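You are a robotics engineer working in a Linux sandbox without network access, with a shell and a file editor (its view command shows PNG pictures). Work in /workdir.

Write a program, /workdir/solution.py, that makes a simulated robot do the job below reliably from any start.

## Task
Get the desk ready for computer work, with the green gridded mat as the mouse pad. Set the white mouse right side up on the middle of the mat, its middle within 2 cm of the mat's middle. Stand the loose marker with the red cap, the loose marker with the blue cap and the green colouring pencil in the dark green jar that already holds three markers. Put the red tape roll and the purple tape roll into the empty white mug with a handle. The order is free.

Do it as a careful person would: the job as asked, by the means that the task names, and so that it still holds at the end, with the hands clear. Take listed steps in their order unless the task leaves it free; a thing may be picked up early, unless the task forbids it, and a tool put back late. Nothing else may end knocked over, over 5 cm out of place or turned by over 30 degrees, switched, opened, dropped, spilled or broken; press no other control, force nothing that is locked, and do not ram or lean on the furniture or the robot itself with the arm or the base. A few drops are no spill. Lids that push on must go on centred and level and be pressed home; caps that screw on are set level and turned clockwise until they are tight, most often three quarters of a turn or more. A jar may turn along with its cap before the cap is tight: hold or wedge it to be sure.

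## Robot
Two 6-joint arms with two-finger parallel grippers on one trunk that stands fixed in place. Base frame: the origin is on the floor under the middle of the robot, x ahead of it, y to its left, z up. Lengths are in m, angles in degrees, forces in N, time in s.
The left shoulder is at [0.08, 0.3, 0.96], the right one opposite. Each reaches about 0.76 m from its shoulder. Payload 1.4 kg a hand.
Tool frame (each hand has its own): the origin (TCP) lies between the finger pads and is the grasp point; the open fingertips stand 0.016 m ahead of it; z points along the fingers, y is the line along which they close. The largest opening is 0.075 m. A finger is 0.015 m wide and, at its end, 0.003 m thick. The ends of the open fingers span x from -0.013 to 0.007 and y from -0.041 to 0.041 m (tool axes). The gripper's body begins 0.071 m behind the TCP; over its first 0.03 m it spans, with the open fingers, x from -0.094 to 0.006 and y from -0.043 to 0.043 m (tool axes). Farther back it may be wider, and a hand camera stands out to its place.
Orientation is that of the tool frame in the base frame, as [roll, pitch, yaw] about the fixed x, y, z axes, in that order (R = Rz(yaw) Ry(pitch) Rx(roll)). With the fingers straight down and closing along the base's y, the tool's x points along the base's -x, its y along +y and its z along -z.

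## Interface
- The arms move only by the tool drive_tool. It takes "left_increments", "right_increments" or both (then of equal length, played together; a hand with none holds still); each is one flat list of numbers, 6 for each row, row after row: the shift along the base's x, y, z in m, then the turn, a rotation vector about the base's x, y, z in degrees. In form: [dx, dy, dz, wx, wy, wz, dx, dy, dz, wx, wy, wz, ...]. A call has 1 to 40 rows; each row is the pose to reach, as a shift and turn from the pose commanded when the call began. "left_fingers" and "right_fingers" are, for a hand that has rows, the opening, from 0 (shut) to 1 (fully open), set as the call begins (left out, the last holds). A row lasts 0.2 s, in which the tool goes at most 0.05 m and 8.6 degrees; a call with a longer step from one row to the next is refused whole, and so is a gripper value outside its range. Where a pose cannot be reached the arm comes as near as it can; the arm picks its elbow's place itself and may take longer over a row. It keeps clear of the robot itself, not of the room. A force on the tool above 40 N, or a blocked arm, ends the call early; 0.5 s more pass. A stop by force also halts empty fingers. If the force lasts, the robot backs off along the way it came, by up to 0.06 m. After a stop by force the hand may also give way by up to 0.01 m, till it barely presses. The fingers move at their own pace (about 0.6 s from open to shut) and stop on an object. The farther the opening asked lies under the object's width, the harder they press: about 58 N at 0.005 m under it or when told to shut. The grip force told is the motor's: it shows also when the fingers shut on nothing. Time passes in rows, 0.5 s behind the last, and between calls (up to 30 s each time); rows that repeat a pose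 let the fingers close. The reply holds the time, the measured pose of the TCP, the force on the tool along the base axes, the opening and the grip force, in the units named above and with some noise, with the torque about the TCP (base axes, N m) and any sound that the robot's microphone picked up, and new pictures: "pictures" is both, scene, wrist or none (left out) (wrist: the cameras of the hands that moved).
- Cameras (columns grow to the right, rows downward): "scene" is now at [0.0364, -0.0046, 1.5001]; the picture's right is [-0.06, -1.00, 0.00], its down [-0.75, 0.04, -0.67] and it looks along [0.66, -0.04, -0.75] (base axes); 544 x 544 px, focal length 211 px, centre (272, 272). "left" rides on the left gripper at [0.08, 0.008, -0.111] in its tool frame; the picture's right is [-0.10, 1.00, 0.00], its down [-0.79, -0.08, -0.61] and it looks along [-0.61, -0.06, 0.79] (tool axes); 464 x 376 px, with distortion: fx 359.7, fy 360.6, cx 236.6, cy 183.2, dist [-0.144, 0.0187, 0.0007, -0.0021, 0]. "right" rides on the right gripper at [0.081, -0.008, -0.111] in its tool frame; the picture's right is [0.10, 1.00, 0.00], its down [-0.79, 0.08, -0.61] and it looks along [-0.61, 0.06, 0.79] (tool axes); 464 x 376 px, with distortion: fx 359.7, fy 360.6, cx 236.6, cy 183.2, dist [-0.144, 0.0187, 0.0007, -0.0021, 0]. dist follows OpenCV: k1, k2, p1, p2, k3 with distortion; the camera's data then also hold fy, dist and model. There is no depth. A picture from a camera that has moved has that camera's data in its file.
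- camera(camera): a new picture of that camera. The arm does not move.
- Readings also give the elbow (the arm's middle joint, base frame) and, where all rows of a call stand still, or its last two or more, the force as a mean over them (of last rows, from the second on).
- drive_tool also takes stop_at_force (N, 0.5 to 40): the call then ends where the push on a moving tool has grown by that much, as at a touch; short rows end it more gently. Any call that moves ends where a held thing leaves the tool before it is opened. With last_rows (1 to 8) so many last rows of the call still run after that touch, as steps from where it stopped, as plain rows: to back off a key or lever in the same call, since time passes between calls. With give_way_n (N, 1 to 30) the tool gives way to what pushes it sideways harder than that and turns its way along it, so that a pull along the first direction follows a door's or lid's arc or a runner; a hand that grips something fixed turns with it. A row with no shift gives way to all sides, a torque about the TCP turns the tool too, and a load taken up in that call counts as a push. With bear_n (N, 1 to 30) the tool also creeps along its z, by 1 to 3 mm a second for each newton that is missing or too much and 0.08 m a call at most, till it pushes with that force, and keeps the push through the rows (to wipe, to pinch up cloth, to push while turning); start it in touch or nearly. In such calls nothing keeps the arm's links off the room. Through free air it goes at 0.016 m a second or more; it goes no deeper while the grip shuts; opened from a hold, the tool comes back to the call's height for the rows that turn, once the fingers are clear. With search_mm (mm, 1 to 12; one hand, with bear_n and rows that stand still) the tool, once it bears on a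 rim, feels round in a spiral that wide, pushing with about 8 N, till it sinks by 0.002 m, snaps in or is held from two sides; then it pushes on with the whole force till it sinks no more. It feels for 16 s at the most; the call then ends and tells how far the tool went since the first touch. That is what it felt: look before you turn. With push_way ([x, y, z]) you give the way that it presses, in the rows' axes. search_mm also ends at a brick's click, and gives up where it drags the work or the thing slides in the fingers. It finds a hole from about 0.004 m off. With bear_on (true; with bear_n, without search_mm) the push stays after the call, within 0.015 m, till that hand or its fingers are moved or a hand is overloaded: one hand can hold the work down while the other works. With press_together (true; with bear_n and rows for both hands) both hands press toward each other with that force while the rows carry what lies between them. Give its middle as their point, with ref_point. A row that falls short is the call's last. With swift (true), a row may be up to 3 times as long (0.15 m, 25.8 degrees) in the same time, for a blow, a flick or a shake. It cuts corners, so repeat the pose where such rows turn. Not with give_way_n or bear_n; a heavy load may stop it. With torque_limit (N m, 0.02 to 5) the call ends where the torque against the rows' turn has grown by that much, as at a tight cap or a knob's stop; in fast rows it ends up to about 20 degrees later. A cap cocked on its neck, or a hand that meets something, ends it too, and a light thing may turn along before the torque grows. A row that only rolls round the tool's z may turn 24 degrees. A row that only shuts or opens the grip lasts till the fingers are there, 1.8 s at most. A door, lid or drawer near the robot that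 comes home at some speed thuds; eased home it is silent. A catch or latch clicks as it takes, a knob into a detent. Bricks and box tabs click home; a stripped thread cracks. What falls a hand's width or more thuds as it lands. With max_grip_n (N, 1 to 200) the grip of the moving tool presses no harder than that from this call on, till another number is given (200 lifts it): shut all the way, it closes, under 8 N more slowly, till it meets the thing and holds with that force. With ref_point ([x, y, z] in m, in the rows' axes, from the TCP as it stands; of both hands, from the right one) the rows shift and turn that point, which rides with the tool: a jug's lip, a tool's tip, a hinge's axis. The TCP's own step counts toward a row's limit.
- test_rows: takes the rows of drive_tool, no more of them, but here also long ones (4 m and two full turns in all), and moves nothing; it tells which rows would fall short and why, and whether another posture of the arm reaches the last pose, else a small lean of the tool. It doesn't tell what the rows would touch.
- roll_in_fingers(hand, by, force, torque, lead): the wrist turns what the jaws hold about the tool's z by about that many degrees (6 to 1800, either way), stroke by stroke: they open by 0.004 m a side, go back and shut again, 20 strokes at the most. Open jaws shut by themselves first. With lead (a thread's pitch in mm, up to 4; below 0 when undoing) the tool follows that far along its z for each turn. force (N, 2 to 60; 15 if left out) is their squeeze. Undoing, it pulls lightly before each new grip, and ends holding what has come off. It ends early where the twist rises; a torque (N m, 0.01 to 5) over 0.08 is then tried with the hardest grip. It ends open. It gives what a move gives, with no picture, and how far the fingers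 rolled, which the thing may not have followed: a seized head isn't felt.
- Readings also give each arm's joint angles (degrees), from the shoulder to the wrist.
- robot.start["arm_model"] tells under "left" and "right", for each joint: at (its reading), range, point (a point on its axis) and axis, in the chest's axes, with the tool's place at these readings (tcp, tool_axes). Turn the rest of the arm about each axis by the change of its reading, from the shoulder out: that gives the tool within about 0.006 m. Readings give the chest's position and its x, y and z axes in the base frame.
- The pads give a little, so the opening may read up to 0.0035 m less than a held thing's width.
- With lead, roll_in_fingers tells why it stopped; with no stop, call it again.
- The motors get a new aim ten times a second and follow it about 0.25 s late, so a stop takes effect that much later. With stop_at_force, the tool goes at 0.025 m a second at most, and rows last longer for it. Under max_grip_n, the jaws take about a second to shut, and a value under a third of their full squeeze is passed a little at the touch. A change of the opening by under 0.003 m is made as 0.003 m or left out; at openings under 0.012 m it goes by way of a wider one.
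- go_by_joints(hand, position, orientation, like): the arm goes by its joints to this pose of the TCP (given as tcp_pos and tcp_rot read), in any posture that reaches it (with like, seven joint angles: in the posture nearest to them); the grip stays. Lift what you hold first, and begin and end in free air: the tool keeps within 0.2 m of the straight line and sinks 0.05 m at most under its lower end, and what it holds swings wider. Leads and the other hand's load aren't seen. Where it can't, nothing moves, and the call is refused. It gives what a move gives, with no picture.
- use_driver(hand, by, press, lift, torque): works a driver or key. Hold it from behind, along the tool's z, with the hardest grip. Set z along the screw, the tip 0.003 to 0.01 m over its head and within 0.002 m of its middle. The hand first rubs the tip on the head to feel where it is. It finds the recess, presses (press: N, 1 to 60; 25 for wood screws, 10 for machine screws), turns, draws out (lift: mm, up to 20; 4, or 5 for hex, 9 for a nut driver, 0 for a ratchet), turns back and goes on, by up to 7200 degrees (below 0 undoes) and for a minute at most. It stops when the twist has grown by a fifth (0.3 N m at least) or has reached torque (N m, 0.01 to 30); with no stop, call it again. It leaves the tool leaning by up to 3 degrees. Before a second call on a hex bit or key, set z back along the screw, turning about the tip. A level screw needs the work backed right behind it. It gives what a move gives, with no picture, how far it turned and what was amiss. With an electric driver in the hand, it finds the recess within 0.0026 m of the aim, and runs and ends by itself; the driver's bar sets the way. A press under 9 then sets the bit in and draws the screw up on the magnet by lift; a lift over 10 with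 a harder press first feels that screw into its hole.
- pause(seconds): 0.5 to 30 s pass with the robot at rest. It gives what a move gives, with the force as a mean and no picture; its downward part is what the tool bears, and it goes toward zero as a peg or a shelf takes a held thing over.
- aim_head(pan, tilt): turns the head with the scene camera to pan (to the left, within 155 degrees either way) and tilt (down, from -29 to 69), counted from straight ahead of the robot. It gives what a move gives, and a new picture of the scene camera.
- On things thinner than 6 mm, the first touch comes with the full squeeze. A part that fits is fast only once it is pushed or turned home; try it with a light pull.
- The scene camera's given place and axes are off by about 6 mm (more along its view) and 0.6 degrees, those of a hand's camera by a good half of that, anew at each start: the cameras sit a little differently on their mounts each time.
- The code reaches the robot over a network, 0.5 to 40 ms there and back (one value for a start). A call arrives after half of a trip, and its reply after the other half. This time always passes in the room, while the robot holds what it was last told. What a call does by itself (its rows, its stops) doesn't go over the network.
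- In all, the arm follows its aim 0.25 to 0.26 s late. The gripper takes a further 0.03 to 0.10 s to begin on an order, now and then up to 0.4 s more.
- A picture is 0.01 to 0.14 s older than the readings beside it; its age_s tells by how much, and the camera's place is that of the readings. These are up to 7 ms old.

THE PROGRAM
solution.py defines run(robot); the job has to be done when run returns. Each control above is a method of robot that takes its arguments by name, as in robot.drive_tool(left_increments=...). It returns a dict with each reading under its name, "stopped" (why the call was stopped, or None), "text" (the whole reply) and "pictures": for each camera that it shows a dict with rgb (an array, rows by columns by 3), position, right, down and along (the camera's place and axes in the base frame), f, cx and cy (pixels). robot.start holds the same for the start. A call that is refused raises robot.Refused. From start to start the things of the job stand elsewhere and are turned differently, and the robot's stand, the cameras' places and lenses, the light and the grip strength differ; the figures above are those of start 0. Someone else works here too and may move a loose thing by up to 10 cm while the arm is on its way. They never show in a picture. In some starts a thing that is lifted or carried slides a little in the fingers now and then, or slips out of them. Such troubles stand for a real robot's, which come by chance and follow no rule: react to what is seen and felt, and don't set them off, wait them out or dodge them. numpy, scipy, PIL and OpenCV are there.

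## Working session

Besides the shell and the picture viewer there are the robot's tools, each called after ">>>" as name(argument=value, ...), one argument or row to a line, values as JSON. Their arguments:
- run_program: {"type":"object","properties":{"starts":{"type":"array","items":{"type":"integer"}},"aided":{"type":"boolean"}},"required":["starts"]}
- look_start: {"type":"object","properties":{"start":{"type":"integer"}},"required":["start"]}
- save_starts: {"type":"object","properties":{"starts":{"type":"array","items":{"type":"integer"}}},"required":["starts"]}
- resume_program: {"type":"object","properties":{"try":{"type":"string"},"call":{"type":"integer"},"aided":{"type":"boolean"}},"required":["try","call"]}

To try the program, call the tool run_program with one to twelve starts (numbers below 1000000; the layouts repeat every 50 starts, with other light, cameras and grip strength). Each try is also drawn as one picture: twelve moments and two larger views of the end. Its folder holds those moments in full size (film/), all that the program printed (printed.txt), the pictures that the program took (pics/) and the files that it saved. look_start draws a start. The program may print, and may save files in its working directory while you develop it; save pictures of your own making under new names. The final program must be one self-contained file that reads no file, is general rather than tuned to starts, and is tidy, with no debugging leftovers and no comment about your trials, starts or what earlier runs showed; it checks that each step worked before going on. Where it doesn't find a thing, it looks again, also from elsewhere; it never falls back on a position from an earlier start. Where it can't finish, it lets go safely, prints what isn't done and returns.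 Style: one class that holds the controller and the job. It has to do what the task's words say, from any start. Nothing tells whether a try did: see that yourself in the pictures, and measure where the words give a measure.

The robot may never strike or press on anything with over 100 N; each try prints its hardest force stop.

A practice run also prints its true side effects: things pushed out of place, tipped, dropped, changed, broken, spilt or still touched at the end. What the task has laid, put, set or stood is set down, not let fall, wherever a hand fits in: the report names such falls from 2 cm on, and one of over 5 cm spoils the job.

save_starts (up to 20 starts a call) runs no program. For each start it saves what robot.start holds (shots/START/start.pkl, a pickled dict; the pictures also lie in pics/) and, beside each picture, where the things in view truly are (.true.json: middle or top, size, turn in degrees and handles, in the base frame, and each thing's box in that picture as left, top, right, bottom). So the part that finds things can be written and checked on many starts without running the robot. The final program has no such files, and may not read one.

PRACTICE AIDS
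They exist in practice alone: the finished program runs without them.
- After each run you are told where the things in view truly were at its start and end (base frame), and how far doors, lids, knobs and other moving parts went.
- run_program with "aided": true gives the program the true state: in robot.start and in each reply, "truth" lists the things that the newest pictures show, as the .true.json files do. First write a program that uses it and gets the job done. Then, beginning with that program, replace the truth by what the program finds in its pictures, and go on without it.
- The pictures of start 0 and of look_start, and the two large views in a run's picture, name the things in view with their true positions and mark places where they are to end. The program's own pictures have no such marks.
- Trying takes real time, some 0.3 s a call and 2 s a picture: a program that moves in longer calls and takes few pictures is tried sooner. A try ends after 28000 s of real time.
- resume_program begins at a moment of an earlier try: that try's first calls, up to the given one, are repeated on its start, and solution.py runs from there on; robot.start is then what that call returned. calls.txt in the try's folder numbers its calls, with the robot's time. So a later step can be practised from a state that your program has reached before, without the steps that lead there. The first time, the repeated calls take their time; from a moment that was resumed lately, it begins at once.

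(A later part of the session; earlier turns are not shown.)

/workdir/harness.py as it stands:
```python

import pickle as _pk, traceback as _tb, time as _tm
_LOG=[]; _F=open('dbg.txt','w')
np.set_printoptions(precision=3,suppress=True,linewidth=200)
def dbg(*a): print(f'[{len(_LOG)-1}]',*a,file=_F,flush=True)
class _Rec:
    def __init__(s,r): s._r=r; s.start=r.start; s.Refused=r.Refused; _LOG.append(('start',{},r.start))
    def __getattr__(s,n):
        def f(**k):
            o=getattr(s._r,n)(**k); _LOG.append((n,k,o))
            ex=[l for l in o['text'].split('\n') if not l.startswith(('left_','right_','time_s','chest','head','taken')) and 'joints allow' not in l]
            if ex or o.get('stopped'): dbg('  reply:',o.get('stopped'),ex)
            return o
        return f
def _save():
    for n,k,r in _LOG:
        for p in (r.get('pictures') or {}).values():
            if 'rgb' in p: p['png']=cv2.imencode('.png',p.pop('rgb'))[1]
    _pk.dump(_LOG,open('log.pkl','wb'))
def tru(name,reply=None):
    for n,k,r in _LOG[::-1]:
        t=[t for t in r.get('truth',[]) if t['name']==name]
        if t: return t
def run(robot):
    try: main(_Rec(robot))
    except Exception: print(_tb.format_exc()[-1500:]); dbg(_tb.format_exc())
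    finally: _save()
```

```bash
cd /workdir && ls && wc -l src/*.py && cat build.sh && cat src/a_geometry.py
```

```text
D.pkl
V.pkl
__pycache__
an2.py
an3.py
an4.py
an5.py
an6.py
an7.py
an8.py
an9.py
build.sh
cs.py
cs2.py
cs3.py
dev.py
e1.py
e2.py
harness.py
kin.py
mkstate.py
mont.py
p1.py
p2.py
p3.py
p4.py
pics
reach.py
runs
sag.pkl
sag.py
sag2.py
sag3.py
shots
solution.py
src
start0
state_blob.py
t1.py
tab.py
tab2.py
tab3.py
tworld.py
v
v1.py
v2.py
v3.py
vis.py
x1.py
x2.py
x3.py
  248 src/a_geometry.py
  177 src/b_calibration.py
  109 src/c_space.py
  204 src/d_grasps.py
  197 src/e_finding.py
  179 src/m_job_motion.py
 1114 total
#!/bin/bash
cd /workdir; if [ -n "$1" ]; then cat src/*.py harness.py "$@" > solution.py; else cat src/*.py > solution.py; fi; python3 -m py_compile solution.py
"""Get the desk ready: tape rolls into the mug, pens into the jar, mouse onto the mat.

The gridded mat doubles as a calibration target: the head camera and both arms are
measured against it first, so that all later poses are true poses in the base frame.
"""
from types import SimpleNamespace as Record

import cv2
import numpy as np
from scipy import ndimage
from scipy.optimize import least_squares
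from scipy.spatial.transform import Rotation

DESK = 0.75
MAT_TOP = DESK + 0.002
MAT_HALF = np.array([0.13, 0.095])
GRID = 0.02

UP = np.array([0.0, 0.0, 1.0])
MOVING_JOINTS = [0, 1, 3, 4, 5, 6]
FULL_OPENING = 0.075
# A finger from tip to root: tool z, tool x of its flared edge, thickness.
FINGER_PROFILE = np.array([[16, -5, 3], [2, -16, 5], [-9, -26, 7.5], [-16, -32, 9.5], [-31, -45, 16],
                           [-40, -60, 20], [-50, -92, 25]]) / 1000
FINGER_BACK = 0.007
FINGER_TIP = np.array([0.001, 0.0, 0.016])
FINGER_WAY = np.array([0.326, 0.0, 0.945])
BODY_SPHERES = 17
NO_LOAD = np.zeros((0, 4))
# Friction lets a joint rest this far behind its command, going down and going up in angle.
JOINT_DRAG = np.radians([[-0.33, -1.0, -0.5, -0.45, -0.35, -0.3], [0.33, 0.62, 0.5, 0.3, 0.3, 0.35]])
# The gears' play lets a joint trail its motor's reading by this much.
JOINT_PLAY = np.radians([0.13, 0.07, 0.0, 0.0, 0.06, 0.05])
# Spread of an arm's errors: joint zeros, place and turn of its base, and of its camera.
ERROR_SPREAD = np.r_[np.radians([1, 1, 1, 2.5, 2.5, 2.5]), [0.005] * 3, np.radians([0.7] * 3),
                     [0.004] * 3, np.radians([0.35] * 3)]
# Two edges of an open finger in the tool frame, as the hand camera sees them.
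FINGER_EDGES = np.array([
    [[6.2, 40.6, 16.1], [6.9, 42.5, 2.1], [6.1, 45.1, -9.3], [6.8, 46.8, -15.8], [5.9, 56.8, -37.1]],
    [[5.2, 37.9, 16.4], [-4.2, 37.6, 15.1], [-7.1, 37.4, 11.5], [-21.9, 37.8, -4.8], [-29.7, 38.3, -14.1]]]) / 1000


# ---------------------------------------------------------------- geometry

def unit(v):
    v = np.asarray(v, float)
    return v / np.maximum(np.linalg.norm(v, axis=-1, keepdims=True), 1e-12)


def length(v):
    return np.linalg.norm(v, axis=-1)


def turn(vector):
    """Rotation matrices of rotation vectors."""
    vector = np.asarray(vector, float)
    return Rotation.from_rotvec(vector.reshape(-1, 3).copy()).as_matrix().reshape(vector.shape + (3,))


def turn_vector(matrix):
    return Rotation.from_matrix(matrix).as_rotvec()


def about(axis, angle):
    return turn(np.multiply.outer(angle, np.eye(3)["xyz".index(axis)]))


def apply(matrix, v):
    return np.einsum("...ij,...j->...i", matrix, v)


def level(angle):
    """Horizontal unit vectors with these headings."""
    return np.stack([np.cos(angle), np.sin(angle), np.zeros(np.shape(angle))], -1)


def heading(v):
    return np.arctan2(v[..., 1], v[..., 0])


def at_height(point, z):
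    return np.asarray(point, float)[..., :2] @ np.eye(3)[:2] + np.multiply.outer(z, UP)


def combinations(*ranges):
    return np.stack(np.meshgrid(*ranges, indexing="ij"), -1).reshape(-1, len(ranges))


def tool_axes(azimuth, lean=0.0, side=0.0, roll=0.0):
    """Fingers down, then leant ahead and to the left of an azimuth and rolled."""
    return (about("z", azimuth) @ about("y", -np.asarray(lean)) @ about("x", side)
            @ np.diag([-1.0, 1.0, -1.0]) @ about("z", roll))


# ---------------------------------------------------------------- arms

def read_pose(reply, hand):
    axes = Rotation.from_euler("xyz", reply[hand + "_tcp_rot"], degrees=True).as_matrix()
    return np.array(reply[hand + "_tcp_pos"]), axes


def read_joints(reply, hand):
    return np.radians(reply[hand + "_joint angles"])[MOVING_JOINTS]


def make_arm(start, hand):
    """Link lengths, joint ranges and camera mount of one arm."""
    model = start["arm_model"][hand]
    chest = np.array(start["chest position"])
    at = np.radians(model["at"])[MOVING_JOINTS]
    point = np.array(model["point"])[MOVING_JOINTS] + chest
    axis = unit(np.array(model["axis"])[MOVING_JOINTS])
    wrist = point[5] + axis[5] * ((point[4] - point[5]) @ axis[5])
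    upper, fore = point[2] - point[1], point[3] - point[2]
    place, axes = read_pose(start, hand)
    camera = make_view(start["pictures"][hand])
    return Record(
        hand=hand, sign=np.sign(axis[0, 2]), base=at_height(point[0], point[1, 2]),
        links=(length((point[1] - point[0])[:2]), length(upper), length(fore), length(wrist - point[3])),
        crook=at[2] - np.arccos(unit(upper) @ unit(fore)),
        wrist=np.array(model["tool_axes"]) @ (wrist - chest - model["tcp"]),
        limits=np.radians(model["range"])[MOVING_JOINTS],
        eye=axes.T @ (camera.place - place), eye_axes=axes.T @ camera.axes, lens=camera,
        error=np.zeros(18), command=(place, axes), aim=read_joints(start, hand),
        opening=FULL_OPENING, load=NO_LOAD)


def forward(arm, q):
    """Tool pose as the motors would read it at these joint angles."""
    q = np.moveaxis(np.asarray(q), -1, 0)
    azimuth, lean, fore = arm.sign * q[0], np.pi - q[1] - q[2] - q[3], q[1] + q[2] - arm.crook
    axes = tool_axes(azimuth, lean, arm.sign * (np.pi / 2 - q[4]), arm.sign * q[5])
    shoulder, upper, lower, hand = arm.links
    out = shoulder + upper * np.sin(q[1]) + lower * np.sin(fore) + hand * np.sin(lean)
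    rise = upper * np.cos(q[1]) + lower * np.cos(fore) - hand * np.cos(lean)
    return arm.base + at_height(level(azimuth) * out[..., None], rise) - axes @ arm.wrist, axes


def inverse(arm, place, axes):
    """Joint angles that read as this tool pose; NaN where it is too far."""
    wrist = place + axes @ arm.wrist - arm.base
    azimuth = heading(wrist)
    local = about("z", -azimuth) @ axes
    lean = np.arctan2(local[..., 0, 2], -local[..., 2, 2])
    side = np.arcsin(np.clip(local[..., 1, 2], -1, 1))
    rest = about("x", -side) @ about("y", lean) @ local
    roll = np.arctan2(rest[..., 1, 0], -rest[..., 0, 0])
    shoulder, upper, lower, hand = arm.links
    out = length(wrist[..., :2]) - shoulder - hand * np.sin(lean)
    rise = wrist[..., 2] + hand * np.cos(lean)
    cosine = (out ** 2 + rise ** 2 - upper ** 2 - lower ** 2) / (2 * upper * lower)
    bend = np.arccos(np.where(np.abs(cosine) <= 1, cosine, np.nan))
    lift = np.arctan2(out, rise) - np.arctan2(lower * np.sin(bend), upper + lower * cosine)
    elbow = bend + arm.crook
    return np.stack([arm.sign * azimuth, lift, elbow, np.pi - lean - lift - elbow,
                     np.pi / 2 - arm.sign * side, arm.sign * roll], -1)


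def sag(arm, q):
    """How far the joints give under the arm's own weight."""
    hand = 1.6 * np.sin(q[..., 1:4].sum(-1))
    elbow = hand + 5.1 * np.sin(q[..., 1] + q[..., 2] - arm.crook)
    shoulder = elbow + 8.5 * np.sin(q[..., 1])
    return np.stack([shoulder, elbow, hand], -1) * [0.0007, 0.001, 0.0025] @ np.eye(6)[1:4]


def true_pose(arm, q, error=None):
    """Where the tool truly is at these joint readings."""
    error = arm.error if error is None else error
    place, axes = forward(arm, q + sag(arm, q) + error[:6])
    tilt = turn(error[9:12])
    return arm.base + error[6:9] + apply(tilt, place - arm.base), tilt @ axes


def joints_for(arm, place, axes):
    """Joint readings at which the tool truly has this pose."""
    back = turn(-arm.error[9:12])
    place = arm.base + apply(back, place - arm.base - arm.error[6:9])
    q = inverse(arm, place, back @ axes) - arm.error[:6]
    return q - sag(arm, q - sag(arm, q))


def eye_pose(arm, q, error=None):
    """Where the hand camera truly is at these joint readings."""
    error = arm.error if error is None else error
    place, axes = true_pose(arm, q, error)
    return place + axes @ (arm.eye + error[12:15]), axes @ turn(error[15:]) @ arm.eye_axes


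def joint_room(arm, q):
    """Least angle left to a joint's end or to the stretched elbow; negative if out of reach."""
    room = np.minimum(q - arm.limits[:, 0], arm.limits[:, 1] - q).min(-1)
    return np.nan_to_num(np.minimum(room, q[..., 2] - arm.crook - np.radians(10)), nan=-1.0)


# ---------------------------------------------------------------- cameras

def make_view(picture):
    u, _, vt = np.linalg.svd(np.array([picture["right"], picture["down"], picture["along"]]).T)
    return Record(rgb=np.asarray(picture["rgb"], np.float32), place=np.array(picture["position"], float),
                  axes=u @ vt, focus=np.array([picture["f"], picture.get("fy", picture["f"])]),
                  centre=np.array([picture["cx"], picture["cy"]]) - 0.5,
                  dist=np.array(picture.get("dist", np.zeros(5)), float))


def changed(record, **fields):
    return Record(**{**vars(record), **fields})


def project(view, points):
    """Pixels (column, row) of points."""
    local = (points - view.place) @ view.axes
    depth = np.maximum(local[..., 2], 1e-3)
    x, y = local[..., 0] / depth, local[..., 1] / depth
    k1, k2, p1, p2, k3 = view.dist
    r2 = np.minimum(x * x + y * y, 2.0)
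    gain = 1 + r2 * (k1 + r2 * (k2 + r2 * k3)) + 2 * np.clip(p1 * y + p2 * x, -0.1, 0.1)
    return np.stack([x * gain + p2 * r2, y * gain + p1 * r2], -1) * view.focus + view.centre


def sight(view, pixels):
    """Lines of sight through pixels, in the camera's own axes."""
    flat = ((np.asarray(pixels, float) - view.centre) / view.focus).reshape(-1, 1, 2)
    flat = cv2.undistortPoints(flat, np.eye(3), view.dist).reshape(-1, 2)
    return np.c_[flat, np.ones(len(flat))]


def on_plane(view, pixels, z):
    rays = sight(view, pixels) @ view.axes.T
    return view.place + rays * (z - view.place[2]) / np.minimum(rays[:, 2:], -1e-6)


def sample(image, pixels, outside=0.0):
    """Interpolated values of a picture of up to four channels."""
    flat = np.reshape(pixels, (-1, 2)).astype(np.float32)
    rows = np.pad(flat, ((0, 1024 - len(flat) % 1024), (0, 0))).reshape(-1, 1024, 2)
    values = cv2.remap(np.asarray(image, np.float32), rows, None, cv2.INTER_LINEAR, borderValue=(outside,) * 4)
    return values.reshape((-1,) + image.shape[2:])[:len(flat)].reshape(pixels.shape[:-1] + image.shape[2:])


def blur(image, sigma):
    return cv2.GaussianBlur(np.asarray(image, np.float32), (0, 0), sigma)


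def ramp(value, low, high):
    return np.clip((value - low) / (high - low), 0, 1)
```

```bash
cd /workdir && cat src/b_calibration.py src/c_space.py
```

```text
# ---------------------------------------------------------------- calibration

def mat_colour(rgb):
    r, g, b = np.moveaxis(rgb + 4.0, -1, 0)
    return ramp(r / g, 0.8, 0.65) * ramp(b / r, 0.85, 1.05) * ramp(b / g, 1.0, 0.9)


def find_mat(view):
    """Rough middle and turn of the mat in a head picture, or None."""
    cell, reach = 0.005, 0.9
    ticks = np.arange(-reach, reach + cell / 2, cell)
    ground = at_height(combinations(ticks, ticks), MAT_TOP).reshape(len(ticks), len(ticks), 3)
    green = sample(mat_colour(blur(view.rgb, 0.8)), project(view, ground))
    rough = ground.reshape(-1, 3)[np.argmax(blur(green, 0.06 / cell))]
    ticks = np.arange(-0.26, 0.26, cell)
    patch = at_height(combinations(ticks, ticks), 0.0).reshape(len(ticks), len(ticks), 3)
    size = np.round(2 * MAT_HALF / cell).astype(int)
    best = (0.0, None)
    for yaw in np.radians(np.arange(0, 180, 2)):
        points = rough + patch @ about("z", yaw).T
        cover = ndimage.uniform_filter(sample(green, (points[..., 1::-1] + reach) / cell), size)
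        if cover.max() > best[0]:
            best = (cover.max(), np.r_[points.reshape(-1, 3)[np.argmax(cover), :2], yaw])
    return best[1] if best[0] > 0.6 else None


def mat_border(view, mat):
    """Pixels on the mat's border, with the outward normal (mat axes) of the side of each."""
    normals = np.repeat([[1, 0], [-1, 0], [0, 1], [0, -1]], 40, 0)
    local = (normals + np.tile(np.linspace(-0.92, 0.92, 40), 4)[:, None] * normals[:, ::-1]) * MAT_HALF
    offsets = np.linspace(-0.02, 0.02, 41)

    def pixels(points):
        return project(view, at_height(mat, MAT_TOP) + at_height(points, 0.0) @ about("z", mat[2]).T)

    rgb = sample(view.rgb, pixels(local[:, None] + offsets[:, None] * normals[:, None]))
    green = mat_colour(rgb)
    slope = np.maximum(ndimage.gaussian_filter1d(rgb[..., 0], 2.0, order=1), 0) ** 4 + 1e-9
    clean = (green[:, :8].mean(1) > 0.7) & (green[:, -8:].mean(1) < 0.1) & (slope.max(1) > 5 ** 4)
    shift = slope @ offsets / slope.sum(1)
    return pixels(local + shift[:, None] * normals)[clean], normals[clean]


def corrected_head(view, error):
    return changed(view, place=view.place + view.axes @ error[:3], axes=view.axes @ turn(error[3:6]))


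def fit_mat(views, mat, spread=1.0):
    """Mat (x, y, yaw) and mounting error of the head camera that best explain the views."""
    prior = np.r_[np.r_[0.005, 0.005, 0.01, np.radians([0.5] * 3)] * spread, 0.0007]
    x = np.r_[mat, np.zeros(7)]

    def misfit(x, borders):
        parts = [x[3:]]
        for view, (pixels, normals) in borders:
            points = on_plane(corrected_head(view, x[3:] * prior), pixels, MAT_TOP)
            local = ((points - at_height(x, 0.0)) @ about("z", x[2]))[:, :2]
            gap = ((local * normals).sum(1) - np.abs(normals) @ MAT_HALF - x[9] * prior[6]) / 0.0015
            parts.append(gap / (1 + gap ** 2) ** 0.35)
        return np.concatenate(parts)

    for _ in range(3):
        borders = [(view, mat_border(corrected_head(view, x[3:] * prior), x[:3])) for view in views]
        borders = [border for border in borders if len(border[1][0])]
        x = least_squares(misfit, x, args=(borders,), x_scale="jac").x
    return x[:3], (x[3:] * prior)[:6]


def grid_lines(view):
    """Lines of sight to points on the mat's grid lines, and the normal of each line's plane."""
    green = (mat_colour(blur(view.rgb, 1.5)) > 0.3).astype(np.uint8)
    green = cv2.erode(cv2.morphologyEx(green, cv2.MORPH_CLOSE, np.ones((5, 5))), np.ones((7, 7))) > 0
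    grey = np.log(view.rgb.mean(2) + 10)
    gx, gy, xx, yy, xy = (ndimage.gaussian_filter(grey, 1.3, order=order)
                          for order in ((0, 1), (1, 0), (0, 2), (2, 0), (1, 1)))
    spread = np.hypot((xx - yy) / 2, xy)
    across, along = (xx + yy) / 2 - spread, (xx + yy) / 2 + spread
    normal = level(0.5 * np.arctan2(-2 * xy, yy - xx))[..., :2]
    shift = -(gx * normal[..., 0] + gy * normal[..., 1]) / np.minimum(across, -1e-9)
    ridge = green & (across < -0.012) & (np.abs(along) < -0.3 * across) & (np.abs(shift) < 0.5)
    if ridge.sum() < 300:
        return None
    pixels = np.argwhere(ridge)[:, ::-1] + normal[ridge] * shift[ridge][:, None]
    rays = sight(view, pixels)
    return rays, unit(np.cross(rays, sight(view, pixels + normal[ridge][:, ::-1] * [1, -1])))


def pose_from_grid(view, mat):
    """True place and axes of a hand camera that sees the mat's grid, or None."""
    lines = grid_lines(view)
    if lines is None:
        return None
    rays, planes = lines
    middle, mat_axes = at_height(mat, MAT_TOP), about("z", mat[2])

    # The two directions of the lines give the turn.
    axes = mat_axes.T @ view.axes
    for scale in (0.15, 0.1, 0.07, 0.05, 0.04, 0.04):
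        normals = planes @ axes.T
        runs = np.argmin(np.abs(normals[:, :2]), 1)
        skew = normals[np.arange(len(runs)), runs]
        slope = np.cross(normals, np.eye(3)[runs])
        weighted = slope / (1 + (skew[:, None] / scale) ** 2) ** 2
        axes = turn(-np.linalg.solve(weighted.T @ slope + 0.01 * np.eye(3), weighted.T @ skew)) @ axes
    rays, across = rays[np.abs(skew) < 0.08], 1 - runs[np.abs(skew) < 0.08]

    def phases(place, axes):
        down = rays @ axes.T
        hits = place[:2] - down[:, :2] * place[2] / down[:, 2:] - [0, GRID / 2]
        return np.exp(2j * np.pi * hits[np.arange(len(hits)), across] / GRID)

    def misfit(x):
        return np.angle(phases(x[:3], turn(x[3:]) @ axes))

    # Their spacing gives the height, their phase the place within one square.
    pivot = np.array([0.0, 0.0, 0.14])
    place = mat_axes.T @ (view.place + view.axes @ pivot - middle) - axes @ pivot
    rises = np.arange(-0.025, 0.025, 0.002)
    sums = np.array([phases(place + rise * UP, axes) @ np.eye(2)[across] for rise in rises])
    best = np.argmax(np.abs(sums).sum(1))
    x = np.r_[place + np.r_[-np.angle(sums[best]) * GRID / (2 * np.pi), rises[best]], 0, 0, 0]
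    for scale in (0.5, 0.1):
        x = least_squares(misfit, x, loss="cauchy", f_scale=scale).x
    if np.mean(np.abs(misfit(x)) < 0.2) < 0.65:
        return None

    # The mat's outline tells which square.
    pixels = combinations(np.arange(2, view.rgb.shape[1], 4), np.arange(2, view.rgb.shape[0], 4))
    rgb = sample(blur(view.rgb, 1.5), pixels)
    vote = np.where(mat_colour(rgb) > 0.3, 1.0, -1.0 * (rgb.max(1) > 110))
    hits = on_plane(changed(view, place=x[:3], axes=turn(x[3:]) @ axes), pixels, 0.0)[:, :2]
    squares = max(combinations(range(-2, 3), range(-2, 3)),
                  key=lambda n: vote @ (np.abs(hits + n * GRID) < MAT_HALF).all(1) - 3 * n @ n)
    return middle + mat_axes @ (x[:3] + at_height(squares * GRID, 0.0)), mat_axes @ turn(x[3:]) @ axes


def finger_outline():
    """Points on the edges of the open fingers, and the edges' direction there."""
    share = np.linspace(0.08, 0.92, 6)[:, None, None]
    edges = [edge * [1, side, 1] for edge in FINGER_EDGES for side in (1, -1)]
    points = [(edge[:-1] + share * np.diff(edge, axis=0)).reshape(-1, 3) for edge in edges]
    ways = [np.tile(unit(np.diff(edge, axis=0)), (len(share), 1)) for edge in edges]
    return np.concatenate(points), np.concatenate(ways)


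def eye_shift(arm, rgb):
    """How far the hand camera sits from its given place, going by the open fingers' outline."""
    points, ways = finger_outline()
    view = changed(arm.lens, place=arm.eye, axes=arm.eye_axes)
    normals = unit(project(view, points + 0.001 * ways) - project(view, points))[:, ::-1] * [1, -1]
    green = np.log(rgb[..., 1] + 30)
    shift = np.zeros(3)
    for step, sigma in ((0.0016, 3.0), (0.0005, 1.5), (0.00015, 1.0)):
        slope = np.dstack([ndimage.gaussian_filter(green, sigma, order=order) for order in ((0, 1), (1, 0))])
        trials = shift + combinations(*[np.arange(-7, 8) * step] * 3)
        across = (sample(slope, project(view, points - trials[:, None])) * normals).sum(-1)
        shift = trials[np.argmax(np.sqrt(np.abs(across)).sum(1))]
    return shift


def fit_arm(arm, sightings, shift=None):
    """Errors of an arm from (joint readings, true camera place, true camera axes) triples."""
    q, places, axes = (np.array(column) for column in zip(*sightings))

    def misfit(x):
        error = x * ERROR_SPREAD
        place, turned = eye_pose(arm, q, error)
        twist = turn_vector(turned @ axes.transpose(0, 2, 1))
        gap = np.c_[(place - places + (turned - axes) @ [0, 0, 0.2]) / 0.0006, twist / 0.002].ravel()
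        parts = [gap / (1 + (gap / 2.5) ** 2) ** 0.35, x]
        if shift is not None:
            parts.append((turn(-error[15:]) @ (arm.eye + error[12:15]) - arm.eye - shift) / 0.0004)
        return np.concatenate(parts)

    return least_squares(misfit, arm.error / ERROR_SPREAD).x * ERROR_SPREAD


# ---------------------------------------------------------------- free space

def post(place, radius, height):
    """An upright cylinder on the desk."""
    return block(place, 0.0, (0.0, 0.0), height, radius)


def block(place, yaw, half, height, radius=0.0):
    """An upright box on the desk, its corners rounded by radius."""
    return Record(place=at_height(place, 0.0), axes=about("z", yaw), half=np.array(half), radius=radius,
                  top=DESK + height)


def distance_to(solid, points):
    if hasattr(solid, "spheres"):
        return np.min([length(points - ball[:3]) - ball[3] for ball in solid.spheres], 0)
    beyond = np.abs((points - solid.place) @ solid.axes[:, :2]) - solid.half
    aside = length(np.maximum(beyond, 0)) + np.minimum(beyond.max(-1), 0) - solid.radius
    above = points[..., 2] - solid.top
    return np.hypot(np.maximum(aside, 0), np.maximum(above, 0)) + np.minimum(np.maximum(aside, above), 0)


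def finger_points(opening, levels):
    """Points on the four long edges of both fingers, in the tool frame."""
    flare, thickness = (np.interp(-levels, -FINGER_PROFILE[:, 0], FINGER_PROFILE[:, k]) for k in (1, 2))
    return np.concatenate([np.c_[x + 0 * levels, side * (opening / 2 + y * thickness), levels]
                           for x, y in ((FINGER_BACK, 0), (FINGER_BACK, 1), (flare, 0), (flare, 0.8))
                           for side in (1, -1)])


def arm_spheres(arm, q, opening, load):
    """Centres and radii of spheres that cover forearm and hand, and after those the fingers and a load."""
    wide = max(0.026, opening / 2 + 0.012)
    balls = [[x, y, -0.069, 0.021] for x in (-0.079, -0.044, -0.007) for y in (-wide, wide)]
    balls += [[-0.044, 0, z, 0.036] for z in (-0.09, -0.13, -0.17)]
    balls += [[0.087, arm.eye[1], -0.12, 0.018], [0.055, arm.eye[1], -0.12, 0.011], [0.025, 0, -0.12, 0.012]]
    fingers = finger_points(opening, FINGER_PROFILE[[0, 2, 4, 6], 0])
    balls = np.r_[balls, np.c_[fingers, np.tile([0.0, 0.002, 0.003, 0.004], 8)], load]
    place, axes = true_pose(arm, q)
    centres = place[..., None, :] + balls[:, :3] @ np.swapaxes(axes, -1, -2)
    wrist = place + axes @ arm.wrist
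    out, lift, lean = level(arm.sign * q[..., 0]), q[..., 1:2], np.pi - q[..., 1:4].sum(-1, keepdims=True)
    knuckle = wrist - arm.links[3] * (out * np.sin(lean) - UP * np.cos(lean))
    motor = wrist + 0.06 * (out * np.cos(lean) + UP * np.sin(lean))
    elbow = arm.base + out * (arm.links[0] + arm.links[1] * np.sin(lift)) + UP * arm.links[1] * np.cos(lift)
    links = np.stack([motor] + [knuckle + share * (elbow - knuckle) for share in (0, 0.33, 0.67, 1)], -2)
    return np.concatenate([links, centres], -2), np.r_[0.045, 0.052, 0.045, 0.045, 0.06, balls[:, 3]]


def clearance(arm, q, solids, opening, load, touching=False):
    """Least gap from the arm and its load to the solids and the desk, which fingers and load may be touching."""
    reachable = joint_room(arm, q) > 0
    centres, radii = arm_spheres(arm, q[reachable], opening, load)
    gaps = centres[..., 2] - DESK
    gaps[..., BODY_SPHERES:] += touching
    for solid in solids:
        gaps = np.minimum(gaps, distance_to(solid, centres))
    result = np.full(reachable.shape, -1.0)
    result[reachable] = (gaps - radii).min(-1)
    return result


def stroke_costs(arm, places, axes, solids, opening, load):
    """Joints along strokes (tool places, one orientation each) and how cramped each stroke is."""
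    q = joints_for(arm, places, np.broadcast_to(axes[:, None], places.shape + (3,)))
    room = joint_room(arm, q).min(1)
    gap = np.full(len(q), -1.0)
    gap[room > 0.025] = clearance(arm, q[room > 0.025], solids, opening, load, True).min(1)
    cost = 3 * ramp(room, 0.2, 0.025) ** 2 + 6 * ramp(gap, 0.018, 0.0) ** 2 + 2000 * np.maximum(-gap, 0)
    return q, np.where(gap > -0.004, cost, np.inf)


def straight(arm, start, start_axes, goal, goal_axes, step):
    """Joint waypoints along a straight line of the tool."""
    swing = turn_vector(goal_axes @ start_axes.T)
    count = int(np.ceil(max(length(goal - start), 0.25 * length(swing), 1e-6) / step))
    share = np.arange(1, count + 1)[:, None] / count
    return joints_for(arm, start + share * (goal - start), turn(share * swing) @ start_axes)


def find_path(arm, start, goal, solids, margin=0.015):
    """Short joint waypoints to the goal that keep a margin, or None."""
    inside = np.clip(start, arm.limits[:, 0] + 1e-3, arm.limits[:, 1] - 1e-3)
    inside[2] = max(inside[2], arm.crook + np.radians(10.1))
    ends = np.array([inside, goal])
    end_places, end_gaps = true_pose(arm, ends)[0], clearance(arm, ends, solids, arm.opening, arm.load)

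    def free(routes):
        q = np.concatenate([np.linspace(routes[:, k], routes[:, k + 1], 14, axis=1)
                            for k in range(routes.shape[1] - 1)], 1)
        away = length(true_pose(arm, q)[0][:, :, None] - end_places)
        needed = np.minimum((end_gaps - 0.003 + 0.1 * away).min(-1), margin)
        return (clearance(arm, q, solids, arm.opening, arm.load) >= needed).all(1)

    if free(np.linspace(*ends, 3)[None])[0]:
        return [goal]
    random = np.random.default_rng(0)
    for spread in (0.05, 0.1, 0.2, 0.3, 0.45, 0.6):
        shares = np.sort(random.uniform(-0.1, 1.1, (150, 2, 1)), 1)
        vias = inside + shares * (goal - inside) + spread * random.normal(size=(150, 2, 6))
        vias[..., 1] -= spread * random.uniform(0, 1, (150, 1))
        routes = np.concatenate([np.broadcast_to(inside, (150, 1, 6)), vias, np.broadcast_to(goal, (150, 1, 6))], 1)
        routes = routes[(joint_room(arm, vias) > 0.03).all(1)]
        routes = routes[free(routes)] if len(routes) else routes
        if len(routes):
            return list(routes[np.argmin(length(np.diff(routes, axis=1) * [2, 3, 2, 1, 1, 0.5]).sum(1)), 1:])
    return None
```

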